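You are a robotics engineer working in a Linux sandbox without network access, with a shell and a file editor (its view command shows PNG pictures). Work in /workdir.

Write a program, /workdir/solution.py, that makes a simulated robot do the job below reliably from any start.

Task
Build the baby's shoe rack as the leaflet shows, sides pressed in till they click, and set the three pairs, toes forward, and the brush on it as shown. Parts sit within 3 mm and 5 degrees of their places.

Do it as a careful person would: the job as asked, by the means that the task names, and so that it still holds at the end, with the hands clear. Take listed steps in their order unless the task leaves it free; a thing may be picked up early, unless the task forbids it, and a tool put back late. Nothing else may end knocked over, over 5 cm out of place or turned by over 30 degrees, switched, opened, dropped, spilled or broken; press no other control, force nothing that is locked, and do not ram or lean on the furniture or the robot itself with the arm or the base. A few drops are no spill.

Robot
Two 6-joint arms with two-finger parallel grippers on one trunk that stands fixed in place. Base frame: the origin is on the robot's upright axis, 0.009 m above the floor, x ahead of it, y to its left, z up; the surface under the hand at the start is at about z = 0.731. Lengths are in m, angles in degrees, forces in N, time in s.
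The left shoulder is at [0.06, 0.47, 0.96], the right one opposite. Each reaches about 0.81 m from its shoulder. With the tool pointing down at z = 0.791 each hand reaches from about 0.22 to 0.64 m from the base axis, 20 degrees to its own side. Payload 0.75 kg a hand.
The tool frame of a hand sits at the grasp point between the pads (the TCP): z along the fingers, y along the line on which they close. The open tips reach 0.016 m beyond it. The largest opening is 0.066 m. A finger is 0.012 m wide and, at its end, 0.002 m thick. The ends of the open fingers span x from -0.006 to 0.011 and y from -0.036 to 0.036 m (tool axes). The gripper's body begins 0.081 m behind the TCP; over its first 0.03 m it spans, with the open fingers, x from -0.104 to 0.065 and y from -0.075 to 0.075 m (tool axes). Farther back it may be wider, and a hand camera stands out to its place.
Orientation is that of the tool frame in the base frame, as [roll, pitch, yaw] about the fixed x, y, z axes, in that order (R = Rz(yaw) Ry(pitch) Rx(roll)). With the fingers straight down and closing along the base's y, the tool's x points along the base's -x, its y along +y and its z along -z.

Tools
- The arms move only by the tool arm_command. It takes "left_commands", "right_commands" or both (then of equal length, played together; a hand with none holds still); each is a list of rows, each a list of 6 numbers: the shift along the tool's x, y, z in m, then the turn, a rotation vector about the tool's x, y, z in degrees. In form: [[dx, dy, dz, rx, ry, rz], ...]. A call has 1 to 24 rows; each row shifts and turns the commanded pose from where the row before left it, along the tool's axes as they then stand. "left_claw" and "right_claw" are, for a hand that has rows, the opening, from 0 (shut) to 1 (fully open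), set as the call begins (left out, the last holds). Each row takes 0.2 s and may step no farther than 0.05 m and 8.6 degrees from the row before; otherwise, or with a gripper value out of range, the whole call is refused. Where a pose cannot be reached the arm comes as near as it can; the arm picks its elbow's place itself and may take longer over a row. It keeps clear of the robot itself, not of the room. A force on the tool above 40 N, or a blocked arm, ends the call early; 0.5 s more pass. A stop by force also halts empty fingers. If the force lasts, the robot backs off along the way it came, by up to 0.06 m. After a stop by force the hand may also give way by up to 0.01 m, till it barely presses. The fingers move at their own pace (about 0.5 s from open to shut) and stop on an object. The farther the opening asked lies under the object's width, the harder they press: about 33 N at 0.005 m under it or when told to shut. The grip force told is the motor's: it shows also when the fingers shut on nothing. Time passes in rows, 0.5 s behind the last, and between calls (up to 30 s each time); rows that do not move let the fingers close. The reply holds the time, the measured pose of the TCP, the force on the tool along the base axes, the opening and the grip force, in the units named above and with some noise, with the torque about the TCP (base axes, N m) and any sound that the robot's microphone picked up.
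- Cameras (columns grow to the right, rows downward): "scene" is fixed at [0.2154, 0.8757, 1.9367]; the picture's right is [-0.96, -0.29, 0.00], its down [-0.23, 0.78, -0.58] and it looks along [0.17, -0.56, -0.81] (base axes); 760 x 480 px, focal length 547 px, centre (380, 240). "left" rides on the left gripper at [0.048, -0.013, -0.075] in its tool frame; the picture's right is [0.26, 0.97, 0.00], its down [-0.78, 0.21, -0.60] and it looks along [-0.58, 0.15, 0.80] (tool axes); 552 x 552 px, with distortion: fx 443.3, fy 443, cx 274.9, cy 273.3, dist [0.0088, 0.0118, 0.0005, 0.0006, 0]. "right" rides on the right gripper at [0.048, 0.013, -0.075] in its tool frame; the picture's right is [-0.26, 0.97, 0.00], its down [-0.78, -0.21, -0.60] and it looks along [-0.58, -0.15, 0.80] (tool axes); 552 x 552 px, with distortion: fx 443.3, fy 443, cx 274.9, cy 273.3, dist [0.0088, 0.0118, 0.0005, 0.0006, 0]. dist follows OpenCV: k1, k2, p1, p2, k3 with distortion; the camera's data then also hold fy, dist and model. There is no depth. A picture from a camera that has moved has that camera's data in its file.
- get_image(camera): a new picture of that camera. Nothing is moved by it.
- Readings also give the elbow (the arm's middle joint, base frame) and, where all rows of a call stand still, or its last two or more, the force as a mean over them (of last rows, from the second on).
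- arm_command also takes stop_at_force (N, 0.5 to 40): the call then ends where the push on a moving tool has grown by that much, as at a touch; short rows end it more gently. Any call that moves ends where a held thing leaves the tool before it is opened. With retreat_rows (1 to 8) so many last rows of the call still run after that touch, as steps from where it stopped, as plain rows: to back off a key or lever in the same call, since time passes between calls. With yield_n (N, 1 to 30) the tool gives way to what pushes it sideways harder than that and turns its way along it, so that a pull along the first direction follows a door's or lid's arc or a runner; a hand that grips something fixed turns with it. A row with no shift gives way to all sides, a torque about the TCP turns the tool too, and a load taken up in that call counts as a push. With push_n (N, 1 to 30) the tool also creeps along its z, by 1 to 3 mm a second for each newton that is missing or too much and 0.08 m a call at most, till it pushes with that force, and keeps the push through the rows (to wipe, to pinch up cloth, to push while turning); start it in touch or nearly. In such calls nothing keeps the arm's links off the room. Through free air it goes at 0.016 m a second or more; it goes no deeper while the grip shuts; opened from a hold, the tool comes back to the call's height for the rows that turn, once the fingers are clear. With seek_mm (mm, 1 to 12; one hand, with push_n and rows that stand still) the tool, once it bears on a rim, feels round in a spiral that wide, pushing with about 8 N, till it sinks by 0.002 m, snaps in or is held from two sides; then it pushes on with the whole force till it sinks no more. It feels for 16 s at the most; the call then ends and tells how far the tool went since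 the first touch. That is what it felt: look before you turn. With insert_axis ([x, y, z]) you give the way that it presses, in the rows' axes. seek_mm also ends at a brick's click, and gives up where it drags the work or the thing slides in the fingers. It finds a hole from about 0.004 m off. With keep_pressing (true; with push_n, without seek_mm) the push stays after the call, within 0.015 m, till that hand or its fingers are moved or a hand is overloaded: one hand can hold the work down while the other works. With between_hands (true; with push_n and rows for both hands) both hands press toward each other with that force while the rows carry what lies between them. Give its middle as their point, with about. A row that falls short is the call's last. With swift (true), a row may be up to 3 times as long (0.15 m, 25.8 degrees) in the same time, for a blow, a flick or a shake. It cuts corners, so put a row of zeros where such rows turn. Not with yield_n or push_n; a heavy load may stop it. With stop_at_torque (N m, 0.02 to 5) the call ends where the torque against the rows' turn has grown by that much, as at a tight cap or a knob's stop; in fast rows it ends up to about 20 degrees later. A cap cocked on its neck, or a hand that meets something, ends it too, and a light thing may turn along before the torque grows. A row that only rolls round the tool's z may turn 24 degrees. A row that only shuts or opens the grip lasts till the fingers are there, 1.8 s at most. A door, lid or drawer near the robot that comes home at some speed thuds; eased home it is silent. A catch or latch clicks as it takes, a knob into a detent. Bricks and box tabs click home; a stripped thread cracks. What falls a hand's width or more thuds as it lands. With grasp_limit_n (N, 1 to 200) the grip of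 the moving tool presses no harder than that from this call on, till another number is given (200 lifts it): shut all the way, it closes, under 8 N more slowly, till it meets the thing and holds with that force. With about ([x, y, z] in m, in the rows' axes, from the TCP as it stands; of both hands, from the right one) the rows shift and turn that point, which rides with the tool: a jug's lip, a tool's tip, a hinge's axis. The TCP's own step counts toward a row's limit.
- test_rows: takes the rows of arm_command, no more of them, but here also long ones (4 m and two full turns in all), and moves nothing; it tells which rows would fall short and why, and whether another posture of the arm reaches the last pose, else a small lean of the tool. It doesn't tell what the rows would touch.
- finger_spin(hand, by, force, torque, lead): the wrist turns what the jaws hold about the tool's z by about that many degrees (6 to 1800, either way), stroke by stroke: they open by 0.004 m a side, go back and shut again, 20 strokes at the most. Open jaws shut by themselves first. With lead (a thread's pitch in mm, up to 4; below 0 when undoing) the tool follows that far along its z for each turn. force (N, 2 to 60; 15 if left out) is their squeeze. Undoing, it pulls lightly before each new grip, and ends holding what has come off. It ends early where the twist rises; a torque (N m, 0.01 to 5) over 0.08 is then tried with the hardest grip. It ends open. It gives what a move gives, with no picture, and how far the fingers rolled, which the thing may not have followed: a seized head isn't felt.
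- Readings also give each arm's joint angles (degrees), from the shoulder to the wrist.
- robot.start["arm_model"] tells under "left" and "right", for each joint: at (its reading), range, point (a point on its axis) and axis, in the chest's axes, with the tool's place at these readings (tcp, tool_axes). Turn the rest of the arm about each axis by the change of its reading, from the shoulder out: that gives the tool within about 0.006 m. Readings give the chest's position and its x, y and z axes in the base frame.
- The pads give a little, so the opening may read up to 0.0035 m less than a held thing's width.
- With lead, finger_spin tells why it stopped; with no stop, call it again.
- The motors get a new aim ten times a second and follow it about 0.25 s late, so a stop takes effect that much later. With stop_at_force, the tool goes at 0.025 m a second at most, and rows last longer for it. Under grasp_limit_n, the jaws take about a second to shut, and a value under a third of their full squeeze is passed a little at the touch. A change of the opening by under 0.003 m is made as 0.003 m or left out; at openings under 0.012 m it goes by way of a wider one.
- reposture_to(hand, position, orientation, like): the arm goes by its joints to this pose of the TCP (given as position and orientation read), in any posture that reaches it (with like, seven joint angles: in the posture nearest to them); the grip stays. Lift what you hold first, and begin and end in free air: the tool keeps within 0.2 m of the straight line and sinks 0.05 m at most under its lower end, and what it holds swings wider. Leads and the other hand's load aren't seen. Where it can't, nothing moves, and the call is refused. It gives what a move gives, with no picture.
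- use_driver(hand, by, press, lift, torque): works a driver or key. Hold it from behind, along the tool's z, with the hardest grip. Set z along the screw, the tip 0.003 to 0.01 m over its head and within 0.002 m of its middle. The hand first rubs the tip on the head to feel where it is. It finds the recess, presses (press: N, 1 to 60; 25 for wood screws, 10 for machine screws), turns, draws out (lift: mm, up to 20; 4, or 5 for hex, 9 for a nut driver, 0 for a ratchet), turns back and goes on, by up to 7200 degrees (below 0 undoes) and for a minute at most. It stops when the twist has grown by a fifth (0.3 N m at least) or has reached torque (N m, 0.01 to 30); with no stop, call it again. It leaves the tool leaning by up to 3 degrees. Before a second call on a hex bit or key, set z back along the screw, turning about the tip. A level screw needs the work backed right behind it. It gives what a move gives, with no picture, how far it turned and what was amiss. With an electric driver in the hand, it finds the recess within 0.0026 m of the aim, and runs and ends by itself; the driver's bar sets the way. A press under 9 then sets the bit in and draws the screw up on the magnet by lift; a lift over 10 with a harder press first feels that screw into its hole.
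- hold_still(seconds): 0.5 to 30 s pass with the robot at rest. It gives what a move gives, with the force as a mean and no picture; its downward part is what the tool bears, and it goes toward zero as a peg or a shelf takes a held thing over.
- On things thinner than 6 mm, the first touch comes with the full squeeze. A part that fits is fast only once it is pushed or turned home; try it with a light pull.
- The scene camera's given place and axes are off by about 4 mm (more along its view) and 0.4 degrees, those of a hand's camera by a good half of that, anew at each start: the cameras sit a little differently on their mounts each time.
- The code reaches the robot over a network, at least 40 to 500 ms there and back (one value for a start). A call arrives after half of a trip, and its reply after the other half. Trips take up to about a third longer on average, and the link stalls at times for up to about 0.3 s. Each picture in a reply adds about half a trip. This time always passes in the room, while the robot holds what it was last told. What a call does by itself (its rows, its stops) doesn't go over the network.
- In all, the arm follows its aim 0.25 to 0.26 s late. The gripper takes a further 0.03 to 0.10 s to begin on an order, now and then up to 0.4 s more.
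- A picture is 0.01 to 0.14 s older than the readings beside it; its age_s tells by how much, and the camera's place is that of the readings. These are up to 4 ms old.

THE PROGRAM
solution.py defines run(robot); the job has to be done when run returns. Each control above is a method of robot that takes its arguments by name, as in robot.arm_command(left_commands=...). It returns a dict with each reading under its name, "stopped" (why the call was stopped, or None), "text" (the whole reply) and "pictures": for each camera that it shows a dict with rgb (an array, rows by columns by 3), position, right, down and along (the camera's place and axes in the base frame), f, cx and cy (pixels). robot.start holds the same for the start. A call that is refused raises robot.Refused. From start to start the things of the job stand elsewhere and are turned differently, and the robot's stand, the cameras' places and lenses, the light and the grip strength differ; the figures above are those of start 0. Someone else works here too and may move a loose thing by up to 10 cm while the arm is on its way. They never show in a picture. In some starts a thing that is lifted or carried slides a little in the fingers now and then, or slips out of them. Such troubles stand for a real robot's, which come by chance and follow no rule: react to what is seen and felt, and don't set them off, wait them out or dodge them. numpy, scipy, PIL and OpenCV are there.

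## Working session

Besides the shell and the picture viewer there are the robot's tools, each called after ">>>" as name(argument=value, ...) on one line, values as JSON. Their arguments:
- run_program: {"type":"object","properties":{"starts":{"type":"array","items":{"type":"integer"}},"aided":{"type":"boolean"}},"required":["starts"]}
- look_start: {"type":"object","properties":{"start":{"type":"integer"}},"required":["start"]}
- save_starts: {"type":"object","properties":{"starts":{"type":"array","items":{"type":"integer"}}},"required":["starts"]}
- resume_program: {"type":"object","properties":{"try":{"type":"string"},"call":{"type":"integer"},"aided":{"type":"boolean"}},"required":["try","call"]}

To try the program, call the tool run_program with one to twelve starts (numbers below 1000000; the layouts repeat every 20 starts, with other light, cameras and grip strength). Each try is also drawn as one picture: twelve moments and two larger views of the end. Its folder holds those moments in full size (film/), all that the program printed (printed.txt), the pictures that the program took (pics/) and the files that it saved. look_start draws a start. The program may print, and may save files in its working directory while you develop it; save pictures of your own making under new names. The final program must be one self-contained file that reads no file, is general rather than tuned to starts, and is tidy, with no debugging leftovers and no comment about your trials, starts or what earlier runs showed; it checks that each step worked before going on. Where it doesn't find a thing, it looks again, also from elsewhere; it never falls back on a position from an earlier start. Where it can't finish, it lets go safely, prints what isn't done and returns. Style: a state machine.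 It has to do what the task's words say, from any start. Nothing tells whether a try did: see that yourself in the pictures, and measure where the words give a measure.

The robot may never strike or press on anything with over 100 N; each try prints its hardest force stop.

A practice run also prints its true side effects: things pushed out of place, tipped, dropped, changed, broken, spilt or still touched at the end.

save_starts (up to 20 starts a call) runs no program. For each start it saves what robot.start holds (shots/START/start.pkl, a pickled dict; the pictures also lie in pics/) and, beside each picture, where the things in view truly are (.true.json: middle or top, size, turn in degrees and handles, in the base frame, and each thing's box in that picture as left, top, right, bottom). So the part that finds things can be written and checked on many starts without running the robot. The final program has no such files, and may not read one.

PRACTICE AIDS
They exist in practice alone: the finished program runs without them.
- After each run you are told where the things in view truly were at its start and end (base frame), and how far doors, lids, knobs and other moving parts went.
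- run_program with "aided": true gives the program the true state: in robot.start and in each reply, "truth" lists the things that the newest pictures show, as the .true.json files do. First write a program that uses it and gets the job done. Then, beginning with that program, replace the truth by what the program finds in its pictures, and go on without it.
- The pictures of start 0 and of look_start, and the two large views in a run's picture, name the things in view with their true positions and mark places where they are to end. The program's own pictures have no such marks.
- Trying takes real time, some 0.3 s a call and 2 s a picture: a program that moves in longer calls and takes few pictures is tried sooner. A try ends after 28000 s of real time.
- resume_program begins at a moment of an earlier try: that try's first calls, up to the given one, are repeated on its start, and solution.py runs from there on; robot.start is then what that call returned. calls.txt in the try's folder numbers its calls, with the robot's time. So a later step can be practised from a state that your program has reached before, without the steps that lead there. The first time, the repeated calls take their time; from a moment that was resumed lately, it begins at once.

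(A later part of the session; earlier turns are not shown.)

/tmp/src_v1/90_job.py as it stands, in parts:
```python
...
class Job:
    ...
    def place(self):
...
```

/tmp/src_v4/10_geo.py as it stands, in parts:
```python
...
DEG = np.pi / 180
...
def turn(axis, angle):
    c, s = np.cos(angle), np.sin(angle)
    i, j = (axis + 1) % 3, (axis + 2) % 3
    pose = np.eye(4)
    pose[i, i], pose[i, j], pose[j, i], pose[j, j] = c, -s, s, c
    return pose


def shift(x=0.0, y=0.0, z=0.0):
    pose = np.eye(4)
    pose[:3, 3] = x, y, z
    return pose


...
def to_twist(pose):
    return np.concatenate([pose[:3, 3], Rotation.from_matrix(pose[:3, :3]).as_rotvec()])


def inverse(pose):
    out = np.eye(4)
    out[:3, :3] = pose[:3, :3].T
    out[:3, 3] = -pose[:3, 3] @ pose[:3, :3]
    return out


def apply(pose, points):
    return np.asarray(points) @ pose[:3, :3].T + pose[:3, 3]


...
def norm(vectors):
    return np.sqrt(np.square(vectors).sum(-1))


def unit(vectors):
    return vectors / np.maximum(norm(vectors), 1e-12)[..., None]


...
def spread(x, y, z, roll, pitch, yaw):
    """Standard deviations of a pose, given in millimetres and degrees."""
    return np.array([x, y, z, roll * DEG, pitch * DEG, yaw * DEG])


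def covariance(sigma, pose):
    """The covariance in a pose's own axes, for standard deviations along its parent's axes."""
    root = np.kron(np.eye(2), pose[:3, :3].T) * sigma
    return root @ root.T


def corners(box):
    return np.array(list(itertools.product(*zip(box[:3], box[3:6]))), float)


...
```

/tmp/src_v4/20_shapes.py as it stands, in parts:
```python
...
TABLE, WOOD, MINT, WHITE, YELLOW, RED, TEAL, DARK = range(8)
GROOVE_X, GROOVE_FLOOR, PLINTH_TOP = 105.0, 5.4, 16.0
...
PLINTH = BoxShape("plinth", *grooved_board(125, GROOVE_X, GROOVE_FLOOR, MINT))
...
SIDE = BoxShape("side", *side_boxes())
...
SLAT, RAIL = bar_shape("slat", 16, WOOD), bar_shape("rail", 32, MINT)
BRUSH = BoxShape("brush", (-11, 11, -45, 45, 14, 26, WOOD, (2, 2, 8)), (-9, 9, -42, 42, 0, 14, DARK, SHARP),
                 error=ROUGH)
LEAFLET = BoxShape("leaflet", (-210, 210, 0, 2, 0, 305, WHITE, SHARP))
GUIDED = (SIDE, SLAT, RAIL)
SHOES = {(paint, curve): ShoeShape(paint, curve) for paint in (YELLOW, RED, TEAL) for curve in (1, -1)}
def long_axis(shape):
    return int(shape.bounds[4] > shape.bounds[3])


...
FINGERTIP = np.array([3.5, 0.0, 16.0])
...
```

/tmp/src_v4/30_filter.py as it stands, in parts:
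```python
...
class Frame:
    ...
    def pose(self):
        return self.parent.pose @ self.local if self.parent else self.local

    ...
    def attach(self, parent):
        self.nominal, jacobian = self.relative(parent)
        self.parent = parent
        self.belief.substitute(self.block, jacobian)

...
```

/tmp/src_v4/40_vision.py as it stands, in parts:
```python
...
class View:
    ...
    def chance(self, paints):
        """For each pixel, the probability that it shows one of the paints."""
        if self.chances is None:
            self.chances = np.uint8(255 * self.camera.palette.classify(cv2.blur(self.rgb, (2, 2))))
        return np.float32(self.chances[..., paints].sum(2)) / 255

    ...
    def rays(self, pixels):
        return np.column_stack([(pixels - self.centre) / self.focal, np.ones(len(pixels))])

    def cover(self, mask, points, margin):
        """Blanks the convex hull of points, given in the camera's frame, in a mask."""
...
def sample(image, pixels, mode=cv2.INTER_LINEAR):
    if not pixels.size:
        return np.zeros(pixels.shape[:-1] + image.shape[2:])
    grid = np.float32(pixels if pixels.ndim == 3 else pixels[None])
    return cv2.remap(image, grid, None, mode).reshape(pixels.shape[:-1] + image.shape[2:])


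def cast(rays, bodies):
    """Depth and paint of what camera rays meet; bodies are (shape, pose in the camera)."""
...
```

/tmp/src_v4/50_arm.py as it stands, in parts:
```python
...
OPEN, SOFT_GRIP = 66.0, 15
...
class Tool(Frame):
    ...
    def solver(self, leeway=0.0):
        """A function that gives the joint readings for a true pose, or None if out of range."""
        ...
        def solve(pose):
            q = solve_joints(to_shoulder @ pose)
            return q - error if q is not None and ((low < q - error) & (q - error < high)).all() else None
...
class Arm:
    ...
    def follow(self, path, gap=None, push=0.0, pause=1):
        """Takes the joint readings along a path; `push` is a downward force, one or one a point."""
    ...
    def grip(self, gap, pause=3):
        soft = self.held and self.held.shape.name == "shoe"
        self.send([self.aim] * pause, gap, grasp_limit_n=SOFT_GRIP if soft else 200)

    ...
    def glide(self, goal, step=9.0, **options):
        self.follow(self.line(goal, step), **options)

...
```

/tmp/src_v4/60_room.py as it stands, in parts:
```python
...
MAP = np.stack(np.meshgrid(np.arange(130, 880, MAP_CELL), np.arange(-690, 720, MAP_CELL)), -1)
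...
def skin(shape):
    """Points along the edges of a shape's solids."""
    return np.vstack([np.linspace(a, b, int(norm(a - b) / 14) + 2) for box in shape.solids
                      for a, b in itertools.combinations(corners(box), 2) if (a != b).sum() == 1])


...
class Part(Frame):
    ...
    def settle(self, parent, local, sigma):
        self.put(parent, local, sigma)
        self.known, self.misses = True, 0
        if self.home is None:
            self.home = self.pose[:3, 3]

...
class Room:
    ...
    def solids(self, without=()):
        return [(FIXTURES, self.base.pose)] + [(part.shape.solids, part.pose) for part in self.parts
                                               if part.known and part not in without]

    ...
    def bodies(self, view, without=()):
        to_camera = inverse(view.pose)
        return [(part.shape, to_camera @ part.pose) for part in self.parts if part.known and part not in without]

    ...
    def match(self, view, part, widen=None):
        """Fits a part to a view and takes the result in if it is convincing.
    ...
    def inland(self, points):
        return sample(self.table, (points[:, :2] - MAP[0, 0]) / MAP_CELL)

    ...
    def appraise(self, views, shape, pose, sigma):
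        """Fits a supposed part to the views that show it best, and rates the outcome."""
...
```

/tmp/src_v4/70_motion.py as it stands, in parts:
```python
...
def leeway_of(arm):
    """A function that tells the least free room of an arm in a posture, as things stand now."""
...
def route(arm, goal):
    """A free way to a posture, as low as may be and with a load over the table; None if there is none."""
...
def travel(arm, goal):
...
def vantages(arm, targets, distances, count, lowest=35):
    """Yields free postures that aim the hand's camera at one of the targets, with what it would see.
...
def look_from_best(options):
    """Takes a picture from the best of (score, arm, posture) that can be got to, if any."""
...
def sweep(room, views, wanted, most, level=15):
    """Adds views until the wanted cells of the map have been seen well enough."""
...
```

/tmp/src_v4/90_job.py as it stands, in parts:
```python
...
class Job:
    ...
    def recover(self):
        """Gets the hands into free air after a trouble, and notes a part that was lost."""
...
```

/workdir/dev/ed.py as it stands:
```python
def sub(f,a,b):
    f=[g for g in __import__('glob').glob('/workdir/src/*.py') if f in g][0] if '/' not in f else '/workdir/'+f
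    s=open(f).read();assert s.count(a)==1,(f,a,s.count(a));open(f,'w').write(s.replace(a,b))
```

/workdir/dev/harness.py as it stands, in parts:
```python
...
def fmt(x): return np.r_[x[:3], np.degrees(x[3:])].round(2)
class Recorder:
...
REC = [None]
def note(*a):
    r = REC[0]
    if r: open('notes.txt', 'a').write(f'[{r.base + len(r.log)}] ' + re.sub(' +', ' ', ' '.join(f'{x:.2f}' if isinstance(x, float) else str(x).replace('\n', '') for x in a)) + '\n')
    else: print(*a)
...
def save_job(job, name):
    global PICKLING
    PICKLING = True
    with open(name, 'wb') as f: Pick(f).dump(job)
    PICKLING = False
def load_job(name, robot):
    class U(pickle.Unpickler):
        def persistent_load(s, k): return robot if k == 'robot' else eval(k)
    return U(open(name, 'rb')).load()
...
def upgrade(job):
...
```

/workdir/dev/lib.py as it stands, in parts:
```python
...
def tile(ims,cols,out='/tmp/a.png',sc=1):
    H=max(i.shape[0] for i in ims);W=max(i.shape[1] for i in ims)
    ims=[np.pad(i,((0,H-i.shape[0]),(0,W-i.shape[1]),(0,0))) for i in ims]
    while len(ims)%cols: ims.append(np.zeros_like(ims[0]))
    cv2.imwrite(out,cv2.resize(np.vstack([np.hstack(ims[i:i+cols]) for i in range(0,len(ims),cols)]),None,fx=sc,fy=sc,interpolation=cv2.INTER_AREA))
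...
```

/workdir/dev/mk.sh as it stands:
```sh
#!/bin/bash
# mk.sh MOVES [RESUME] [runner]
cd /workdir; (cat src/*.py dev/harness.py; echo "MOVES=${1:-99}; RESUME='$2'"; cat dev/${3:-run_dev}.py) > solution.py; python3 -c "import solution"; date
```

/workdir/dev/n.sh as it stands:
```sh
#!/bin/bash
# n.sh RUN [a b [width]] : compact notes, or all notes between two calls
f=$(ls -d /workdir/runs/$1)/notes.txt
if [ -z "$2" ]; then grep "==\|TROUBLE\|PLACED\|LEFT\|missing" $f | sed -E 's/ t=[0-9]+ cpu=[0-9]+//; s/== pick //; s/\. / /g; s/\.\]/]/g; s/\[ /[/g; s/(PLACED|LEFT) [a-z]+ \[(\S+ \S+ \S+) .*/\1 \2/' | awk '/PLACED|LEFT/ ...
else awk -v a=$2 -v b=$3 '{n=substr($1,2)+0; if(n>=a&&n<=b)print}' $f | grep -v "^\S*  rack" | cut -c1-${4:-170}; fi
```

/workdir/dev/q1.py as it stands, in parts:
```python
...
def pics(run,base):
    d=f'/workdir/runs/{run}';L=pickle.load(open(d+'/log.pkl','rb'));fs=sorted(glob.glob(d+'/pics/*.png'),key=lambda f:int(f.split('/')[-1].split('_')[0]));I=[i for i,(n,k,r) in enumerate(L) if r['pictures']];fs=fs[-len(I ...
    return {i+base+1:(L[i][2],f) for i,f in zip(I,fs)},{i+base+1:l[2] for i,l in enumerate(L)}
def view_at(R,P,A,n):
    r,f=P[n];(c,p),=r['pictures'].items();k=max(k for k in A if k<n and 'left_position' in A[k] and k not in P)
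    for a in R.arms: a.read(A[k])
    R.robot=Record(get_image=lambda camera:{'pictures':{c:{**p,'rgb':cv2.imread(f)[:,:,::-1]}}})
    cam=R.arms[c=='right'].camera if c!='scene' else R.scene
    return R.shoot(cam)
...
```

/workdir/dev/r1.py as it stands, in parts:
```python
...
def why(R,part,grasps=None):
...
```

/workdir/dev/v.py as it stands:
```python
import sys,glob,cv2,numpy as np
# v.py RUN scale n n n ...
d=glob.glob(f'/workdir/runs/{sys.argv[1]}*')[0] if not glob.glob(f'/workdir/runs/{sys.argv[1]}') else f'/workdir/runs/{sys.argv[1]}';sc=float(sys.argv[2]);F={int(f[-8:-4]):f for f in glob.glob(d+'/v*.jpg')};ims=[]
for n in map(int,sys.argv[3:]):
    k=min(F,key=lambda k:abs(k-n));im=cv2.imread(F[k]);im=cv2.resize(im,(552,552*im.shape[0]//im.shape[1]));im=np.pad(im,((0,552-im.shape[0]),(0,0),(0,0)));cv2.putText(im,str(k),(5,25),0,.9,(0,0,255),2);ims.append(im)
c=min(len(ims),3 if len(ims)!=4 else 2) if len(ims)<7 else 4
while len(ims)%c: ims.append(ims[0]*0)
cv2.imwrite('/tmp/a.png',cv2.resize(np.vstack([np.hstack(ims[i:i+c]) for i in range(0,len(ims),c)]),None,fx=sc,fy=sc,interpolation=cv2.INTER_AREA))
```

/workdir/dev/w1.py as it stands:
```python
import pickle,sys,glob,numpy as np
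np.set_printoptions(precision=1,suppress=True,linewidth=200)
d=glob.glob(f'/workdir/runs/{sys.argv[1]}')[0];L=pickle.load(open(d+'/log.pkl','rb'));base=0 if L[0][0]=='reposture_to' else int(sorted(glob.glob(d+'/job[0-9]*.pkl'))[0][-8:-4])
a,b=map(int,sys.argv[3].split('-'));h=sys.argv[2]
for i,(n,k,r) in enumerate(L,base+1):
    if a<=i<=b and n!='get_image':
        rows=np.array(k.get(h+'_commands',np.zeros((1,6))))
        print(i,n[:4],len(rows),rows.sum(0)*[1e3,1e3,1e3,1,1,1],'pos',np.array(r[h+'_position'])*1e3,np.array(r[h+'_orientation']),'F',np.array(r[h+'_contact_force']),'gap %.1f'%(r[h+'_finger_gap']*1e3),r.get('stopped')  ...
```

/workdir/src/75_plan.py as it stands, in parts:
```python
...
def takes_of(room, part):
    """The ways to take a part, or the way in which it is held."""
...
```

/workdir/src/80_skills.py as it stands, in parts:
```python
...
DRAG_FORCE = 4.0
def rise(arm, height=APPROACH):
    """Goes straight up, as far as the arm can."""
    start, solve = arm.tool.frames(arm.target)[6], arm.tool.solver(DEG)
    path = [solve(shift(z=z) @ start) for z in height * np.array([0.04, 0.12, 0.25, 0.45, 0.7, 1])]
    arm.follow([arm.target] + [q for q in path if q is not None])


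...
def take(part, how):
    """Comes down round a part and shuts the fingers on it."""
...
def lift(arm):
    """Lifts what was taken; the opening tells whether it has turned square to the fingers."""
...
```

>>> run_program(starts=[118,111,113,117], aided=true)

```text
start 118: the program ran to its end; ended at 260 s after 137 calls; force stops 0; side effects: none; picture: runs/027_start118/film.png
truly, at the start (base frame, m): rack plinth middle [0.464, 0.043, 0.756], turned -82.0 degrees; rack slat middle [0.267, 0.291, 0.756], turned -74.0 degrees; rack slat middle [0.309, 0.303, 0.756], turned -77.0 degrees; rack slat middle [0.385, 0.365, 0.756], turned 105.0 degrees; heel rail middle [0.349, 0.312, 0.764], turned -76.0 degrees; rack slat middle [0.431, 0.332, 0.756], turned -77.0 degrees; rack slat middle [0.472, 0.341, 0.756], turned -78.0 degrees; rack slat middle [0.582, 0.365, 0.756], turned -73.0 degrees; heel rail middle [0.518, 0.357, 0.764], turned -74.0 degrees; pram shoe middle [0.712, -0.19, 0.762], turned 98.0 degrees; pram shoe middle [0.767, -0.289, 0.762], turned 26.0 degrees; pram shoe middle [0.446, -0.31, 0.762], turned 110.0 degrees; pram shoe middle [0.66, -0.309, 0.762], turned -41.0 degrees; pram shoe middle [0.575, -0.246, 0.762], turned 104.0 degrees; pram shoe middle [0.513, -0.379, 0.762], turned -49.0 degrees; small shoe brush middle [0.66, 0.064, 0.761], turned -179.0 degrees
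truly, at the end (base frame, m): rack plinth middle [0.464, 0.043, 0.756], turned -82.0 degrees; rack slat middle [0.267, 0.291, 0.756], turned -74.0 degrees; rack slat middle [0.309, 0.303, 0.756], turned -77.0 degrees; rack slat middle [0.385, 0.365, 0.756], turned 105.0 degrees; heel rail middle [0.349, 0.312, 0.764], turned -76.0 degrees; rack slat middle [0.431, 0.332, 0.756], turned -77.0 degrees; rack slat middle [0.472, 0.341, 0.756], turned -78.0 degrees; rack slat middle [0.582, 0.365, 0.756], turned -73.0 degrees; heel rail middle [0.518, 0.357, 0.764], turned -74.0 degrees; pram shoe middle [0.589, -0.442, 0.762], turned 152.0 degrees; pram shoe middle [0.781, -0.285, 0.762], turned 17.0 degrees; pram shoe middle [0.446, -0.31, 0.762], turned 110.0 degrees; pram shoe middle [0.66, -0.309, 0.762], turned -41.0 degrees; pram shoe middle [0.575, -0.246, 0.762], turned 104.0 degrees; pram shoe middle [0.513, -0.379, 0.762], turned -49.0 degrees; small shoe brush middle [0.288, 0.465, 0.761], turned 104.0 degrees
88 shoe 2.5 lean-40 roll24 at[11. 25. 17.] True [-5. -0.  0.  0. -0. -5.]
121 brush 6.0 lean30 roll-30 at[ 1.  0. 14.] True [-0. -2. -0.  0.  0. -1.]
134 shoe lean10 roll-36 at[10. 25. 16.] the right hand doesn't hold the shoe

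start 111: the program ran to its end; ended at 267 s after 131 calls; force stops 0; side effects: none; picture: runs/027_start111/film.png
truly, at the start (base frame, m): rack plinth middle [0.362, 0.017, 0.754], turned -91.0 degrees; rack slat middle [0.183, 0.331, 0.754], turned -87.0 degrees; rack slat middle [0.219, 0.316, 0.754], turned -89.0 degrees; rack slat middle [0.335, 0.297, 0.754], turned -88.0 degrees; heel rail middle [0.299, 0.317, 0.762], turned -87.0 degrees; rack slat middle [0.375, 0.314, 0.754], turned -84.0 degrees; rack slat middle [0.432, 0.335, 0.754], turned -82.0 degrees; rack slat middle [0.573, 0.232, 0.754], turned -80.0 degrees; heel rail middle [0.498, 0.361, 0.762], turned -90.0 degrees; pram shoe middle [0.671, -0.257, 0.76], turned 96.0 degrees; pram shoe middle [0.507, -0.436, 0.76], turned -101.0 degrees; pram shoe middle [0.573, -0.213, 0.76], turned 176.0 degrees; pram shoe middle [0.29, -0.401, 0.76], turned 97.0 degrees; pram shoe middle [0.331, -0.268, 0.76], turned 88.0 degrees; pram shoe middle [0.417, -0.341, 0.76], turned 85.0 degrees; small shoe brush middle [0.613, -0.06, 0.759], turned -169.0 degrees
truly, at the end (base frame, m): rack plinth middle [0.362, 0.017, 0.754], turned -91.0 degrees; rack slat middle [0.183, 0.332, 0.754], turned -87.0 degrees; rack slat middle [0.6, 0.374, 0.754], turned 112.0 degrees; rack slat middle [0.335, 0.297, 0.754], turned -88.0 degrees; heel rail middle [0.299, 0.317, 0.762], turned -87.0 degrees; rack slat middle [0.375, 0.314, 0.754], turned -84.0 degrees; rack slat middle [0.432, 0.335, 0.754], turned -82.0 degrees; rack slat middle [0.573, 0.232, 0.754], turned -80.0 degrees; heel rail middle [0.498, 0.361, 0.762], turned -90.0 degrees; pram shoe middle [0.671, -0.257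, 0.76], turned 96.0 degrees; pram shoe middle [0.507, -0.436, 0.76], turned -101.0 degrees; pram shoe middle [0.573, -0.213, 0.76], turned 176.0 degrees; pram shoe middle [0.29, -0.401, 0.76], turned 97.0 degrees; small shoe brush middle [0.58, -0.365, 0.759], turned 152.0 degrees; stepped side middle [0.375, -0.156, 0.799], turned -88.0 degrees; stepped side middle [0.377, -0.204, 0.799], turned -88.0 degrees
87 brush 4.6 lean20 roll24 at[ 1.  0. 13.] True [ 1.  2. -0.  0.  0.  1.]
116 slat 5.6 lean10 roll-24 at[-30.   1.   9.] True [-0. -1. -0.  0. -0. -0.]
131 slat inf lean20 roll0 at[-85.  -5.  18.] way [ 71. -71.   0.] False [ 71. -71.   0.   0.  -0.  -0.] 0.5 cpu 11

start 113: the program ran to its end; ended at 282 s after 118 calls; force stops 0; side effects: none; picture: runs/027_start113/film.png
truly, at the start (base frame, m): rack plinth middle [0.428, 0.001, 0.745], turned -85.0 degrees; rack slat middle [0.279, 0.291, 0.745], turned -83.0 degrees; rack slat middle [0.312, 0.28, 0.745], turned -83.0 degrees; rack slat middle [0.401, 0.284, 0.745], turned -83.0 degrees; heel rail middle [0.347, 0.292, 0.753], turned -86.0 degrees; rack slat middle [0.456, 0.303, 0.745], turned -77.0 degrees; rack slat middle [0.63, 0.239, 0.745], turned 101.0 degrees; rack slat middle [0.555, 0.31, 0.745], turned -81.0 degrees; heel rail middle [0.507, 0.301, 0.753], turned -85.0 degrees; pram shoe middle [0.656, -0.327, 0.751], turned 21.0 degrees; pram shoe middle [0.669, -0.13, 0.751], turned 99.0 degrees; pram shoe middle [0.508, -0.463, 0.751], turned 74.0 degrees; pram shoe middle [0.371, -0.416, 0.751], turned 162.0 degrees; pram shoe middle [0.519, -0.289, 0.751], turned 82.0 degrees; pram shoe middle [0.479, -0.38, 0.751], turned 88.0 degrees; small shoe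 brush middle [0.711, -0.217, 0.75], turned -167.0 degrees
truly, at the end (base frame, m): rack plinth middle [0.428, 0.001, 0.745], turned -85.0 degrees; rack slat middle [0.279, 0.291, 0.745], turned -83.0 degrees; rack slat middle [0.312, 0.28, 0.745], turned -83.0 degrees; rack slat middle [0.401, 0.284, 0.745], turned -83.0 degrees; heel rail middle [0.347, 0.292, 0.753], turned -86.0 degrees; rack slat middle [0.456, 0.303, 0.745], turned -77.0 degrees; rack slat middle [0.63, 0.239, 0.745], turned 101.0 degrees; rack slat middle [0.555, 0.31, 0.745], turned -81.0 degrees; heel rail middle [0.507, 0.301, 0.753], turned -85.0 degrees; pram shoe middle [0.656, -0.327, 0.751], turned 21.0 degrees; pram shoe middle [0.604, -0.4, 0.751], turned 139.0 degrees; pram shoe middle [0.508, -0.463, 0.751], turned 74.0 degrees; pram shoe middle [0.371, -0.416, 0.751], turned 162.0 degrees; pram shoe middle [0.519, -0.289, 0.751], turned 82.0 degrees; pram shoe middle [0.479, -0.38, 0.751], turned 88.0 degrees; small shoe brush middle [0.375, -0.308, 0.75], turned -82.0 degrees
91 shoe 2.4 lean-30 roll30 at[10. 25. 17.] True [ 4.  3. -0. -0. -0.  1.]
118 brush 6.5 lean10 roll36 at[ 1.  0. 15.] True [-0.  2. -0. -0. -0. -1.]

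start 117: the program ran to its end; ended at 196 s after 63 calls; force stops 0; side effects: none; picture: runs/027_start117/film.png
truly, at the start (base frame, m): rack plinth middle [0.421, 0.087, 0.753], turned -92.0 degrees; rack slat middle [0.299, 0.363, 0.753], turned -96.0 degrees; rack slat middle [0.348, 0.41, 0.753], turned -93.0 degrees; rack slat middle [0.434, 0.397, 0.753], turned -93.0 degrees; heel rail middle [0.395, 0.369, 0.761], turned 88.0 degrees; rack slat middle [0.472, 0.384, 0.753], turned -92.0 degrees; rack slat middle [0.524, 0.411, 0.753], turned -92.0 degrees; rack slat middle [0.625, 0.378, 0.753], turned -89.0 degrees; heel rail middle [0.556, 0.38, 0.761], turned -92.0 degrees; pram shoe middle [0.617, -0.242, 0.759], turned 117.0 degrees; pram shoe middle [0.418, -0.392, 0.759], turned 3.0 degrees; pram shoe middle [0.299, -0.207, 0.759], turned 75.0 degrees; pram shoe middle [0.296, -0.309, 0.759], turned 43.0 degrees; pram shoe middle [0.474, -0.26, 0.759], turned 176.0 degrees; pram shoe middle [0.642, 0.032, 0.759], turned 174.0 degrees; small shoe brush middle [0.67, -0.353, 0.758], turned 148.0 degrees
truly, at the end (base frame, m): rack plinth middle [0.421, 0.087, 0.753], turned -92.0 degrees; rack slat middle [0.299, 0.363, 0.753], turned -96.0 degrees; rack slat middle [0.348, 0.41, 0.753], turned -93.0 degrees; rack slat middle [0.434, 0.397, 0.753], turned -93.0 degrees; heel rail middle [0.395, 0.369, 0.761], turned 88.0 degrees; rack slat middle [0.472, 0.384, 0.753], turned -92.0 degrees; rack slat middle [0.524, 0.411, 0.753], turned -92.0 degrees; rack slat middle [0.625, 0.378, 0.753], turned -89.0 degrees; heel rail middle [0.556, 0.38, 0.761], turned -92.0 degrees; pram shoe middle [0.617, -0.242, 0.759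], turned 117.0 degrees; pram shoe middle [0.418, -0.392, 0.759], turned 3.0 degrees; pram shoe middle [0.299, -0.207, 0.759], turned 75.0 degrees; pram shoe middle [0.296, -0.309, 0.759], turned 43.0 degrees; pram shoe middle [0.474, -0.26, 0.759], turned 176.0 degrees; pram shoe middle [0.642, 0.032, 0.759], turned 174.0 degrees; small shoe brush middle [0.67, -0.353, 0.758], turned 148.0 degrees
shoe 6.8 no move
```

```bash
cd /workdir/dev && ./n.sh 027_start118 122 137 | grep -v "view\|home"; ./n.sh 027_start118 60 88 | grep "closed\|in hand"; ./n.sh 027_start111 117 131 | grep "drag"; python3 w1.py 027_start111 left 122-128; python3 - <<'E'
from r1 import *
R=load_job(sorted(glob.glob(f'/workdir/runs/027_start117/job*.pkl'))[0],None).room
for p in R.pieces:
    if p.shape.name=='shoe' and p.pose[1,3]>0: why(R,p)
E
python3 v.py 027_start118 0.6 74 76 132 133
```

```text
[133] take hover miss [ 0.38 -1.1 1.35] at grasp [ 0.08 -3.57 -1.18 0.57 0.04 0.07] [-3.26 -0.81 0.91]
[134] closed 4.00 of 10.60
[73] closed 4.30 of 7.08
[73] in hand [ 0.7 0.84 1.91 0.34 0.09 -0.42] 1.84 gap 4.30
[75] in hand [-0.44 -1.18 3.72 0.58 0.72 -1.71] 2.05 gap 4.30
[77] in hand [-0.28 -2.04 3.3 0.95 0.77 -2.83] 2.17 gap 4.00
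[82] in hand [-0.29 -2.04 3.31 0.95 0.77 -2.83] 2.23 gap 4.00
[124] drag [ 0.3 -0.1 1.6] [-0.09 2.69 1.26 -0.41 0.51 0.1 ]
[125] drag [-2. 1. 0.3] [-0.78 0.96 1.88 0.04 0.16 0.16]
122 arm_ 9 [ 0.3  0.4 -2.   0.1  0.1 -0.2] pos [201.4 248.2 784.5] [-179.4  -18.8  177.1] F [ 0.7 -0.7  2. ] gap 0.0   
123 arm_ 3 [-2.6  0.   7.5  0.1  0.   0.1] pos [201.2 249.6 776.8] [-179.4  -19.2  176.9] F [0.  0.4 0.7] gap 0.0   
124 arm_ 4 [-0.4  1.8  1.7 -0.4 -0.1  0.2] pos [201.1 250.4 775.3] [-179.5  -19.4  176.8] F [ 0.3 -0.1  1.6] gap 0.0   
125 arm_ 22 [-64.   74.4 -25.1   0.2  -0.5   0.1] pos [268.8 323.1 775. ] [-179.3  -19.2  176.8] F [-2.   1.   0.3] gap 0.0   
126 arm_ 1 [-0.1  0.1  0.5  0.3  0.2  0. ] pos [268.8 322.7 773.7] [-179.4  -19.3  176.8] F [-2.  -0.6  0.9] gap 0.0   
127 arm_ 8 [ 17.9  -2.6 -64.4   0.2  -1.2  -0.4] pos [271.4 324.4 836.9] [-179.5  -19.1  177.3] F [ 0.  -0.4 -1.1] gap 0.0   
128 arm_ 5 [ 52.   25.4 -66.6  -4.8 -18.9  -4.4] pos [239.  347.3 918.6] [ 175.6    0.9 -178.8] F [ 1.7 -0.3 -0.7] gap 66.0   
shoe [648.  28.  -0.] [728, 767] [[1.0, -0.1, 0.1, -2.7, 1.3, 2.1], [0.2, -0.3, -0.1, -0.5, 0.8, 1.2]] [   7.   -6. -746.]
   ('left', 'ok') 32 (np.float64(10.8), 'lean30 roll-24 at[-11.  25.  17.]') (np.float64(10.9), 'lean10 roll-30 at[-10.  25.  17.]')
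   ('left', 'things') 8 (np.float64(1.4), 'lean40 roll-36 at[-10.  25.  16.]') (np.float64(1.9), 'lean30 roll-42 at[16. 25. 16.]')
   ('left', 'table/own') 3 (np.float64(-11.7), 'lean50 roll-36 at[-10.  25.  16.]') (np.float64(-11.7), 'lean50 roll-36 at[-10.  25.  16.]')
```

View /tmp/a.png

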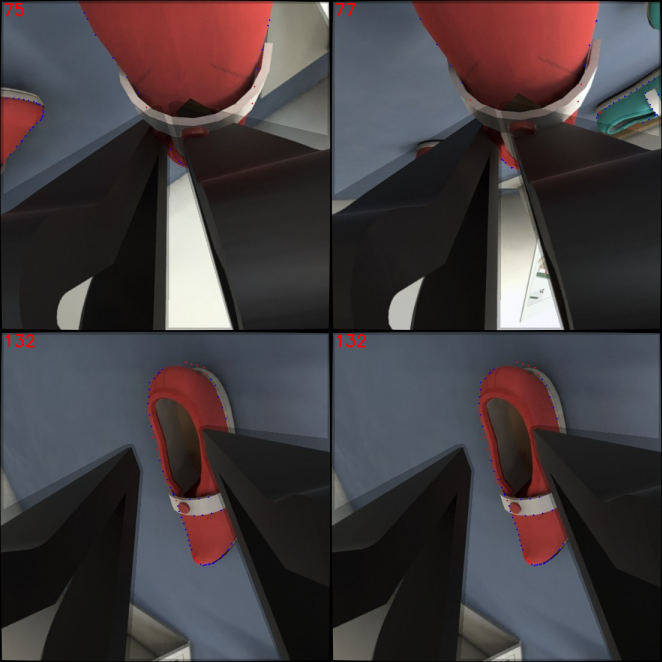

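```bash
cd /workdir/dev && python3 - <<'E'
from ed import sub
sub('75_plan','(3, 29, 11, [(25','(4.5, 29, 11, [(25')
sub('75_plan','''    for along, across, yaw, lean in itertools.product((0, 45, -45, 85, -85), (0, 5, -5), range(0, 360, 30),
                                                      (0, 20, -20, 35, -35)):
        hand = turn(2, yaw * DEG) @ turn(1, (180 + lean) * DEG) @ shift(*-FINGERTIP)
        touch = Record(width=0, tool=frame @ shift(along, across, top + 5 * abs(np.sin(lean * DEG))) @ hand,
                       cost=abs(along) / 100 + abs(across) / 2 + (lean / 30) ** 2, up=frame[:3, 2])
''','''    for along, across, flip, lean, roll in itertools.product(
            (0, 45, -45, 85, -85), (0, 3, -3), (0, 180), range(-45, 46, 15), (0, 16, -16, 30, -30)):
        spot = shift(along, across, top + abs(lean) / 12) @ turn(2, flip * DEG) @ turn(0, roll * DEG)
        touch = Record(width=0, tool=frame @ spot @ turn(1, (180 + lean) * DEG) @ shift(*-FINGERTIP), up=frame[:3, 2],
                       cost=abs(along) / 100 + abs(across) / 2 + (lean / 30) ** 2 + abs(roll) / 20)
''')
sub('75_plan','uniform(-480, 480)','uniform(-600, 640)')
sub('50_arm','''        return abs(self.gap + 1 - self.grasp.width) < max(5, 0.33 * self.grasp.width)''','''        return 0.67 * self.grasp.outcomes[0].width - 1.2 < self.gap < 1.33 * self.grasp.width + 2''')
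sub('75_plan','''            grasp.outcomes = [square] if abs(roll) <= 8 else [square, grasp]
''','''            square.outcomes, grasp.outcomes = [square], [square] if abs(roll) <= 8 else [square, grasp]
''')
sub('80_skills','''    arm.glide(tool, 3, pause=0)
    arm.follow([arm.target] * 3, push=DRAG_FORCE * np.array([0.3, 0.7, 1]))
    note("drag", arm.force, fmt(to_twist(inverse(tool) @ arm.tool.pose)))
    arm.glide(shift(*way) @ tool, 5, push=DRAG_FORCE)
''','''    arm.glide(tool, 3, pause=0)
    for push in range(3, 16, 3):
        arm.follow([arm.target], push=push, pause=2)
        if arm.force[2] > 6:
            break
    note("drag", push, arm.force, fmt(to_twist(inverse(tool) @ arm.tool.pose)))
    arm.glide(shift(*way) @ tool, 5, push=push)
''')
sub('80_skills','''DRAG_FORCE = 4.0
''','')
sub('40_vision','''def plainness(edges):''','''# Round a bar's notch, as shares of its half width and half height: where each face may show it, and the face.
NOTCH_PROBES = np.array([[[0, *turn(2, quarter * np.pi / 2)[:2, :2] @ point] for point in ((side, 1), (0, 1))]
                         for quarter in range(4) for side in (-1, 1)])


def notch_votes(view, shape, pose, others):
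    """For a bar at a pose in the camera: how much its notches look turned by 0 to 3 quarters round its length."""
    half, votes = np.array([0, 8, shape.bounds[5] / 2]), np.zeros(4)
    for x, (corner, face) in itertools.product((-GROOVE_X, GROOVE_X), NOTCH_PROBES):
        spot = corner * half - 4.5 * (corner - face) + [x, 0, half[2]]
        points = apply(pose, spot + np.outer([-13, -10, 10, 13, -3, 0, 3], [1, 0, 0]))
        pixels, sight = view.pixels(points), unit(inverse(pose)[:3, 3] - spot)
        size = sight @ face * view.focal[0] / max(points[5, 2], 25)
        if size > 0.5 and sample(view.clear, pixels, cv2.INTER_NEAREST).all() \\
                and (cast(view.rays(pixels), others)[0] > points[:, 2]).all():
            colour = np.log(sample(view.rgb, pixels) + 12.0)
            contrast = norm(colour[4:, None] - colour[:4]).min(1).max()
            votes += min(size, 1.5) * np.clip(contrast / 0.25 - 1, -1, 1) * np.r_[-corner[2], corner[1], corner[2], -corner[1]]
    return votes


def plainness(edges):''')
E
cat > n2.py <<'E'
from q1 import *
# single-view notch votes and end shares, from views right after each saved state
import collections
for run in sys.argv[1:]:
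    P,A=pics(run,0);S=collections.Counter();bad=[];tot=collections.defaultdict(lambda:np.zeros(4));eb=[]
    for f in sorted(glob.glob(f'/workdir/runs/{run}/job*.pkl'))[:12]:
        n0=int(f[-8:-4]);R=load_job(f,None).room
        for n in [n for n in P if n0-3<n<n0+12][:5]:
            v=view_at(R,P,A,n)
            if min(a.gap for a in R.arms)<18: continue
            for i,p in enumerate(R.parts):
                if p.known and (p.shape in(SLAT,RAIL,BRUSH,PLINTH)):
                    fit=R.match(v,p)
                    if fit and fit.good and i:
                        e=fit.edges;w=(np.abs(unit(e.motion[:,:3])[:,long_axis(p.shape)])>.5)*plainness(e)
                        if w.sum()>=2:
                            S['ends']+=1
                            if np.average(fit.hit,weights=w)<.4: eb.append((n,i,float(w.sum()),round(float(np.average(fit.hit,weights=w)),2)))
                        if p.shape is BRUSH: continue
                        vo=notch_votes(v,p.shape,inverse(v.pose)@p.pose,R.bodies(v,[p]))
                        if vo.any():
                            S['n']+=1;tot[i]+=vo
                            if vo.max()>vo[0]+.01: bad.append((n,i,int(vo.argmax()),round(float(vo.max()-vo[0]),1)))
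    print(run,dict(S),bad,'\n  margins',[int(t[0]-t[1:].max()) for t in tot.values()],'ends',eb)
E
python3 n2.py 023_start104 025_start112 025_start109 025_start115
```

```text
023_start104 {'ends': 124, 'n': 124} [(328, 9, 1, 3.0), (330, 9, 1, 4.2), (332, 9, 1, 4.3), (334, 9, 1, 3.0), (336, 9, 1, 5.9), (374, 9, 1, 4.2), (376, 9, 1, 2.7), (381, 9, 1, 2.3)] 
  margins [29, 41, 46, 0, 63, 49, 29, 27] ends [(182, 9, 2.0, 0.38), (314, 10, 2.0, 0.0), (328, 9, 4.0, 0.25)]
025_start112 {'ends': 115, 'n': 110} [(359, 10, 1, 0.7)] 
  margins [47, 40, 58, 40, 32, 23, 42] ends [(126, 5, 2.0, 0.38), (167, 5, 4.0, 0.0), (359, 10, 3.25, 0.08), (403, 10, 13.5, 0.17), (405, 10, 10.5, 0.1), (407, 10, 4.0, 0.0)]
025_start109 {'ends': 103, 'n': 107} [] 
  margins [46, 31, 37, 27, 28, 24, 40, 34] ends [(171, 8, 4.25, 0.06), (175, 8, 4.25, 0.06)]
025_start115 {'ends': 141, 'n': 138} [] 
  margins [37, 42, 35, 39, 39, 38, 71, 60] ends [(209, 12, 4.0, 0.0)]
```

```bash
cd /workdir/dev && cat > ../src/65_search.py <<'E'


# ------------------------------------------------- searching for a lost part

@functools.cache
def patches(shape):
    """Points spread evenly over a shape's surface, with their normals and paints."""
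    random, boxes = np.random.default_rng(0), shape.boxes
    size = boxes[:, 3:] - boxes[:, :3]
    area = np.tile(size.prod(1)[:, None] / size, 2).ravel()
    box, face = np.divmod(random.choice(len(area), 900, p=area / area.sum()), 6)
    normal = np.vstack([-np.eye(3), np.eye(3)])[face]
    point = boxes[box, :3] + size[box] * np.clip(random.random((900, 3)) + normal, 0, 1)
    beside = (point + 0.1 * normal)[:, None]
    bare = np.flatnonzero(~((beside > boxes[:, :3]) & (beside < boxes[:, 3:])).all(2).any(1))[:240]
    return np.float32(point[bare]), np.float32(normal[bare]), shape.paints[box[bare]]


class Novelty:
    """For each pixel of a view and each paint: how much better that paint fits than what is known to be there."""

    STEP = 3

    def __init__(self, room, view):
        self.view = view
        chances = np.dstack([view.chance([paint])[::self.STEP, ::self.STEP] for paint in range(DARK + 1)])
        size = chances.shape[:2]
        rays = view.rays(self.STEP * np.indices(size)[::-1].reshape(2, -1).T)
        depth, expected = (values.reshape(size) for values in cast(rays, room.bodies(view)))
        down = rays @ view.pose[:3, :3].T
        floor = view.pose[2, 3] / np.maximum(-down[:, 2], 0.01)
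        plain = np.ones_like(view.clear)
        for shape, pose in room.bodies(view):
            if shape.name in ("shoe", "leaflet"):
                view.cover(plain, apply(pose, skin(shape)), 6)
        on_table = room.inland(view.pose[:3, 3] + floor[:, None] * down).reshape(size) > 6
        explained = np.float32((plain[::self.STEP, ::self.STEP] == 0) | ~on_table & (expected == TABLE))
        for paint in set(expected.ravel()):
            near = cv2.dilate(np.uint8(expected == paint), np.ones((3, 3), np.uint8))
            explained = np.minimum(explained + near * chances[..., paint], 1)
        gain = np.log((chances + 0.1) / (explained[..., None] + 0.1)) * view.clear[::self.STEP, ::self.STEP, None]
        self.gain, self.depth = np.float32(gain), np.minimum(depth, floor.reshape(size))

    def at(self, points, paints):
        """The gain of points that are given in the world; hidden ones have none."""
        to_camera = np.float32(inverse(self.view.pose))
        points = apply(to_camera, points)
        cells = np.clip(self.view.pixels(points) / self.STEP + 0.5, 0, np.array(self.depth.shape[::-1]) - 1)
        column, row = np.moveaxis(cells.astype(int), -1, 0)
        return self.gain[row, column, paints] * (points[..., 2] < self.depth[row, column] + 2)


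def rate_poses(novelties, shape, poses):
    """How much a shape in each of the poses would explain."""
    point, normal, paint = patches(shape)
    axes = np.float32(poses[:, :3, :3].transpose(0, 2, 1))
    points, normals = point @ axes + np.float32(poses[:, None, :3, 3]), normal @ axes
    rating = np.minimum(points[..., 2].min(1) + 1, 0) * 0.02 * len(novelties)
    for novelty in novelties:
        sight = unit(novelty.view.pose[:3, 3] - poses[:, :3, 3])
        rating += (np.maximum(normals @ np.float32(sight)[:, :, None], 0)[..., 0] * novelty.at(points, paint)).mean(1)
    return rating


def stack_poses(positions, rotations):
    poses = np.tile(np.eye(4), (len(positions), 1, 1))
    poses[:, :3, :3], poses[:, :3, 3] = rotations.as_matrix(), positions
    return poses


def anneal(novelties, shape, poses, steps, count):
    """The best pose that a swarm finds from the given ones, in ever smaller steps, and its rating."""
    random, middle = np.random.default_rng(0), shift(*corners(shape.bounds).mean(0))
    half = (shape.bounds[3:] - shape.bounds[:3]) / 2
    reach = np.r_[1 + half / 60, 1.2 / np.sqrt(half @ half - half ** 2)]
    for step in (*steps, 0):
        rating = rate_poses(novelties, shape, poses)
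        elite = poses[np.argsort(-rating)[:count // 10]]
        twists = step * reach * random.standard_normal((count, 6)) * (random.random((count, 6)) < 0.6)
        moves = middle @ stack_poses(twists[:, :3], Rotation.from_rotvec(twists[:, 3:])) @ inverse(middle)
        poses = np.vstack([elite, elite[np.arange(count) % len(elite)] @ moves])
    return poses[0], rating.max()


def rough_pose(room, novelties, shape):
    """Where a shape explains the most of what is new in the views, or None if there is no such place."""
    random = room.random
    cells = MAP[room.table > 0]
    points = np.column_stack([cells[random.integers(len(cells), size=400000)], 170 * random.random(400000) ** 2])
    gain = sum(np.max([novelty.at(points, paint) for paint in set(shape.paints)], 0) for novelty in novelties)
    points = points[np.argsort(-gain)[:500]]
    a, b = points[random.integers(len(points), size=(2, 30000))]
    length = 2 * shape.bounds[3 + long_axis(shape)]
    pairs = np.argsort(np.abs(norm(b - a) / length - 0.55) > 0.4, kind="stable")[:2000]
    way = unit(b - a)[pairs]
    angles = np.column_stack([np.arctan2(way[:, 1], way[:, 0]), -np.arcsin(way[:, 2]) * random.integers(2, size=2000),
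                              np.pi / 2 * random.integers(4, size=2000)])
    poses = stack_poses((a + b)[pairs] / 2, Rotation.from_euler("ZYX", angles))
    poses = poses @ turn(2, -90 * DEG * long_axis(shape)) @ shift(*-corners(shape.bounds).mean(0))
    pose, rating = anneal(novelties, shape, poses, (9, 7, 5, 4, 3, 2, 1.5), 300)
    note("rough", shape.name, pose[:3, 3], rating)
    return pose if rating > 0.05 else None


def turned_finds(room, novelties, shape, pose):
    """Fits a shape to the views in each way in which it may be turned in a rough pose."""
    views, middle = [novelty.view for novelty in novelties], shift(*corners(shape.bounds).mean(0))
    for face, flip in itertools.product(range(2 if shape in BARS else 4), range(1 + (shape not in REVERSIBLE))):
        start = pose @ middle @ turn(long_axis(shape), face * np.pi / 2) @ turn(2, flip * np.pi) @ inverse(middle)
        near, rating = anneal(novelties, shape, start[None], (4, 3, 2.5, 2, 1.5, 1, 0.7), 80)
        for variant in variants_of(shape):
            find = room.appraise(views, variant, near, tumbled(shape))
            find = room.appraise(views, variant, find.pose, tumbled(shape) / 9)
            find.rating, find.near = rating, near
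            yield find


def tumbled(shape):
    """The covariance of a pose that was found by colours alone."""
    half = (shape.bounds[3:] - shape.bounds[:3]) / 2
    return np.diag(np.square(np.r_[1.5 + half / 40, 2.5 / np.sqrt(half @ half - half ** 2)]))
E
python3 - <<'E'
from ed import sub
sub('20_shapes','''GUIDED = (SIDE, SLAT, RAIL)
''','''BARS, GUIDED, REVERSIBLE = (SLAT, RAIL), (SIDE, SLAT, RAIL), (SLAT, RAIL, BRUSH)
''')
sub('20_shapes','''def long_axis(shape):''','''def variants_of(shape):
    """The shapes that look like this one at first sight."""
    return [SHOES[shape.paint, curve] for curve in (1, -1)] if shape.name == "shoe" else [shape]


def long_axis(shape):''')
sub('20_shapes','''        self.boxes = np.array([[-14, -8, 0, 14, 51, 27], [2.5 * curve - 17.5, -36, 0, 2.5 * curve + 17.5, -8, 19],
                               [5.5 * curve - 11, -51, 0, 5.5 * curve + 11, -36, 20]])
        self.solids, self.paints = self.boxes, np.full(3, paint)
''','''        self.solids = np.array([[-14, -8, 0, 14, 51, 27], [2.5 * curve - 17.5, -36, 0, 2.5 * curve + 17.5, -8, 19],
                                [5.5 * curve - 11, -51, 0, 5.5 * curve + 11, -36, 20]])
        uppers, soles = self.solids.copy(), self.solids.copy()
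        uppers[:, 2] = soles[:, 5] = 8, 7, 11
        self.boxes = np.vstack([uppers, soles, [-15, -9, 8, 15, -1, 29]])
        self.paints = np.array([paint] * 3 + [WHITE] * 4)
''')
sub('75_plan','shape in (SLAT, RAIL, BRUSH) else','shape in REVERSIBLE else')
sub('75_plan','if shape in (SLAT, RAIL) else','if shape in BARS else')
sub('60_room','''    def appraise(self, views, shape, pose, sigma):
        """Fits a supposed part to the views that show it best, and rates the outcome."""
        cov, rating = covariance(sigma, pose), np.zeros(3)
        middle = apply(pose, corners(shape.bounds).mean(0))
''','''    def appraise(self, views, shape, pose, cov):
        """Fits a supposed part to the views that show it best, and rates the outcome."""
        middle, rating = apply(pose, corners(shape.bounds).mean(0)), np.zeros(3)
''')
sub('60_room','''        variants = [SHOES[shape.paint, curve] for curve in (1, -1)] if shape.name == "shoe" else [shape]
        turns = 2 if shape.name in ("shoe", "plinth", "side", "full holder") else 1
        finds = [max((self.appraise(views, variant, pose, sigma) for variant in variants for pose in pair[:turns]),
                     key=lambda find: find.quality)
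''','''        finds = [max((self.appraise(views, variant, pose, covariance(sigma, pose)) for variant in variants_of(shape)
                      for pose in pair[:1 + (shape not in REVERSIBLE)]), key=lambda find: find.quality)
''')
sub('60_room','''        finds = [self.appraise([view], LEAFLET, shift(x, y) @ turn(2, -90 * DEG) @ turn(0, -30 * DEG),
                               spread(30, 30, 3, 0.5, 0.5, 5))
                 for x''','''        stand = turn(2, -90 * DEG) @ turn(0, -30 * DEG)
        finds = [self.appraise([view], LEAFLET, shift(x, y) @ stand, covariance(spread(30, 30, 3, 0.5, 0.5, 5), stand))
                 for x''')
sub('70_motion','''def inspect(room''','''def look_round(room, points):
    """Takes close views of some points, each from as new a side as can be."""
    views, middle, size = [], points.mean(0), norm(np.ptp(points, axis=0))

    def worth(view):
        sighted = apply(inverse(view.pose), points)
        pixels, side = view.pixels(sighted), unit(view.pose[:3, 3] - middle)
        bare = cast(view.rays(pixels), room.bodies(view))[0] > sighted[:, 2] - 5
        return 3 * (bare * sample(view.clear, pixels, cv2.INTER_NEAREST)).mean() \\
            + min([1] + [norm(side - unit(earlier.pose[:3, 3] - middle)) for earlier in views])

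    for _ in range(3):
        view = look_from_best([(worth(view), arm, q) for arm in room.arms if not arm.held
                               for q, view in vantages(arm, [middle], (170 + size / 4, 260 + size / 3), 40, 30)])
        views += [view] if view else []
    return views


def inspect(room''')
E
cat > run_drop.py <<'E'
def toss(room, part, roll, height, spot):
    how = takes_of(room, part)[0]; arm = how.arm; take(part, how); lift(arm); rng = room.random; lw = leeway_of(arm); solve = arm.tool.solver()
    for i in range(6000):
        q = solve(shift(*spot + rng.normal(0, 10 + i / 80, 2), height + i / 50) @ turn(2, rng.uniform(0, 6.3)) @ turn(long_axis(part.shape), rng.choice([-1, 1]) * roll * DEG * (1 - i / 9000)) @ inverse(part.local))
        if q is not None and lw(q) > 15 and route(arm, q): break
    travel(arm, q); part.attach(None); arm.held = None; arm.grip(OPEN, 6); part.known = False; rise(arm)
def run(robot):
    rec = REC[0] = Recorder(robot)
    try:
        job = load_job('/workdir/runs/' + RESUME, rec); rec.base = int(RESUME[-8:-4]); upgrade(job); room = job.room
        for i, roll, height, spot in DROPS:
            part = room.parts[i]
            try:
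                toss(room, part, roll, height, np.array(spot) if spot else part.pose[:2, 3])
                views = sweep(room, [], norm(MAP - part.pose[:2, 3]) < 170, 6); t = time.process_time()
                pose = rough_pose(room, [Novelty(room, v) for v in views], part.shape); t = time.process_time() - t
                job.views = views + look_round(room, apply(part.pose if pose is None else pose, skin(part.shape)))
                job.truth = [x for x in rec.log[-1][2]['truth'] if part.shape.name in x['name'].split()[-1]]; job.lost = i; save_job(job, f'drop{rec.base + len(rec.log):04d}.pkl')
                N = [Novelty(room, v) for v in job.views]; pose = rough_pose(room, N, part.shape)
                f = max(turned_finds(room, N, part.shape, pose), key=lambda f: f.quality + f.rating / 4); c = apply(f.pose, corners(part.shape.bounds).mean(0))
                tr = min(job.truth, key=lambda x: norm(np.array(x['centre'][:2]) * 1e3 - c[:2]), default={})
                print(rec.base + len(rec.log), part.shape.name, apply(inverse(room.base.pose), c).round(), 'tilt', round(np.degrees(np.arccos(f.pose[2, 2]))), round(f.share, 2), round(f.rating, 2), 'true', tr.get('centre'), tr.get('tilt'), 'cpu', round(t))
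                part.settle(None, f.pose, spread(1, 1, 1, 2, 2, 2))
            except (Trouble, IndexError) as t: print(i, t); job.recover()
    except Exception: print(traceback.format_exc()[-600:])
    finally: pickle.dump(rec.log, open('log.pkl', 'wb'))
E
./n.sh 025_start109 | cut -c1-90 | awk '{print $1,$2,$3,$4,$(NF-7),$(NF-6),$(NF-5),$(NF-4)}' | tr '\n' ';'; python3 - <<'E'
from lib import *
R=load_job('/workdir/runs/025_start109/job0064.pkl',None).room
print([(i,p.shape.name[:2],*p.pose[:2,3].round().astype(int).tolist()) for i,p in enumerate(R.parts)])
E
```

```text
[(0, 'pl', 452, 65), (1, 'ho', 453, -133), (2, 'le', 779, 39), (3, 'si', 458, -109), (4, 'si', 449, -156), (5, 'sl', 677, 350), (6, 'sl', 428, 371), (7, 'sl', 578, 352), (8, 'sl', 372, 380), (9, 'sl', 514, 370), (10, 'sl', 749, 323), (11, 'ra', 639, 372), (12, 'ra', 466, 364), (13, 'sh', 479, -404), (14, 'sh', 320, -320), (15, 'sh', 602, -429), (16, 'sh', 587, -255), (17, 'sh', 429, -294), (18, 'sh', 413, -208), (19, 'br', 677, -50)]awk: cmd. line:1: (FILENAME=- FNR=1) fatal: attempt to access field -7
```

```bash
cd /workdir/dev && ./mk.sh 99 025_start109/job0064.pkl run_drop && echo "DROPS=[(14,90,75,None),(13,120,90,None),(17,150,100,[400,-520]),(16,100,80,None),(15,170,100,None),(8,20,60,[420,370]),(12,60,70,[330,400]),(18,110,90,[420,-230]),(3,30,60,[450,70])]" >> ../solution.py
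```

```text
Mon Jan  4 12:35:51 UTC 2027
```

>>> resume_program(try="025_start109", call=64, aided=true)

```text
start 109: the program ran to its end; ended at 194 s after 19 calls; force stops 0; side effects: none; picture: runs/028_start109/film.png
truly, at the start (base frame, m): rack plinth middle [0.444, 0.054, 0.756], turned -105.0 degrees; rack slat middle [0.356, 0.367, 0.756], turned -103.0 degrees; rack slat middle [0.412, 0.36, 0.756], turned -96.0 degrees; rack slat middle [0.497, 0.36, 0.756], turned -96.0 degrees; heel rail middle [0.45, 0.354, 0.764], turned -99.0 degrees; rack slat middle [0.563, 0.344, 0.756], turned -103.0 degrees; rack slat middle [0.734, 0.32, 0.756], turned 71.0 degrees; rack slat middle [0.661, 0.345, 0.756], turned -99.0 degrees; heel rail middle [0.623, 0.366, 0.764], turned -99.0 degrees; pram shoe middle [0.585, -0.261, 0.762], turned -81.0 degrees; pram shoe middle [0.608, -0.436, 0.762], turned 8.0 degrees; pram shoe middle [0.48, -0.416, 0.762], turned 53.0 degrees; pram shoe middle [0.318, -0.333, 0.762], turned 159.0 degrees; pram shoe middle [0.41, -0.221, 0.762], turned 73.0 degrees; pram shoe middle [0.429, -0.303, 0.762], turned 78.0 degrees; small shoe brush middle [0.672, -0.055, 0.761], turned -22.0 degrees
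truly, at the end (base frame, m): rack plinth middle [0.444, 0.054, 0.756], turned -105.0 degrees; rack slat middle [0.356, 0.367, 0.756], turned -103.0 degrees; rack slat middle [0.412, 0.36, 0.756], turned -96.0 degrees; rack slat middle [0.497, 0.36, 0.756], turned -96.0 degrees; heel rail middle [0.45, 0.354, 0.764], turned -99.0 degrees; rack slat middle [0.563, 0.344, 0.756], turned -103.0 degrees; rack slat middle [0.734, 0.32, 0.756], turned 71.0 degrees; rack slat middle [0.661, 0.345, 0.756], turned -99.0 degrees; heel rail middle [0.623, 0.366, 0.764], turned -99.0 degrees; pram shoe middle [0.585, -0.261, 0.762], turned -81.0 degrees; pram shoe middle [0.608, -0.436, 0.762], turned 8.0 degrees; pram shoe middle [0.48, -0.416, 0.762], turned 53.0 degrees; pram shoe middle [0.323, -0.301, 0.762], turned 120.0 degrees; pram shoe middle [0.41, -0.221, 0.762], turned 73.0 degrees; pram shoe middle [0.429, -0.303, 0.762], turned 78.0 degrees; small shoe brush middle [0.672, -0.055, 0.761], turned -22.0 degrees
own).reshape(size) > 6
               ~~~~~~~~~~~^^^^^^^^^^^^^^^^^^^^^^^^^^^^^^^^^^^^^^^^^^
  File "solution.py", line 1141, in inland
    return sample(self.table, (points[:, :2] - MAP[0, 0]) / MAP_CELL)
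  File "solution.py", line 532, in sample
    return cv2.remap(image, grid, None, mode).reshape(pixels.shape[:-1] + image.shape[2:])
           ~~~~~~~~~^^^^^^^^^^^^^^^^^^^^^^^^^
cv2.error: OpenCV(4.12.0) /io/opencv/modules/imgproc/src/imgwarp.cpp:1713: error: (-215:Assertion failed) dst.cols < SHRT_MAX && dst.rows < SHRT_MAX && src.cols < SHRT_MAX && src.rows < SHRT_MAX in function 'remap'
```

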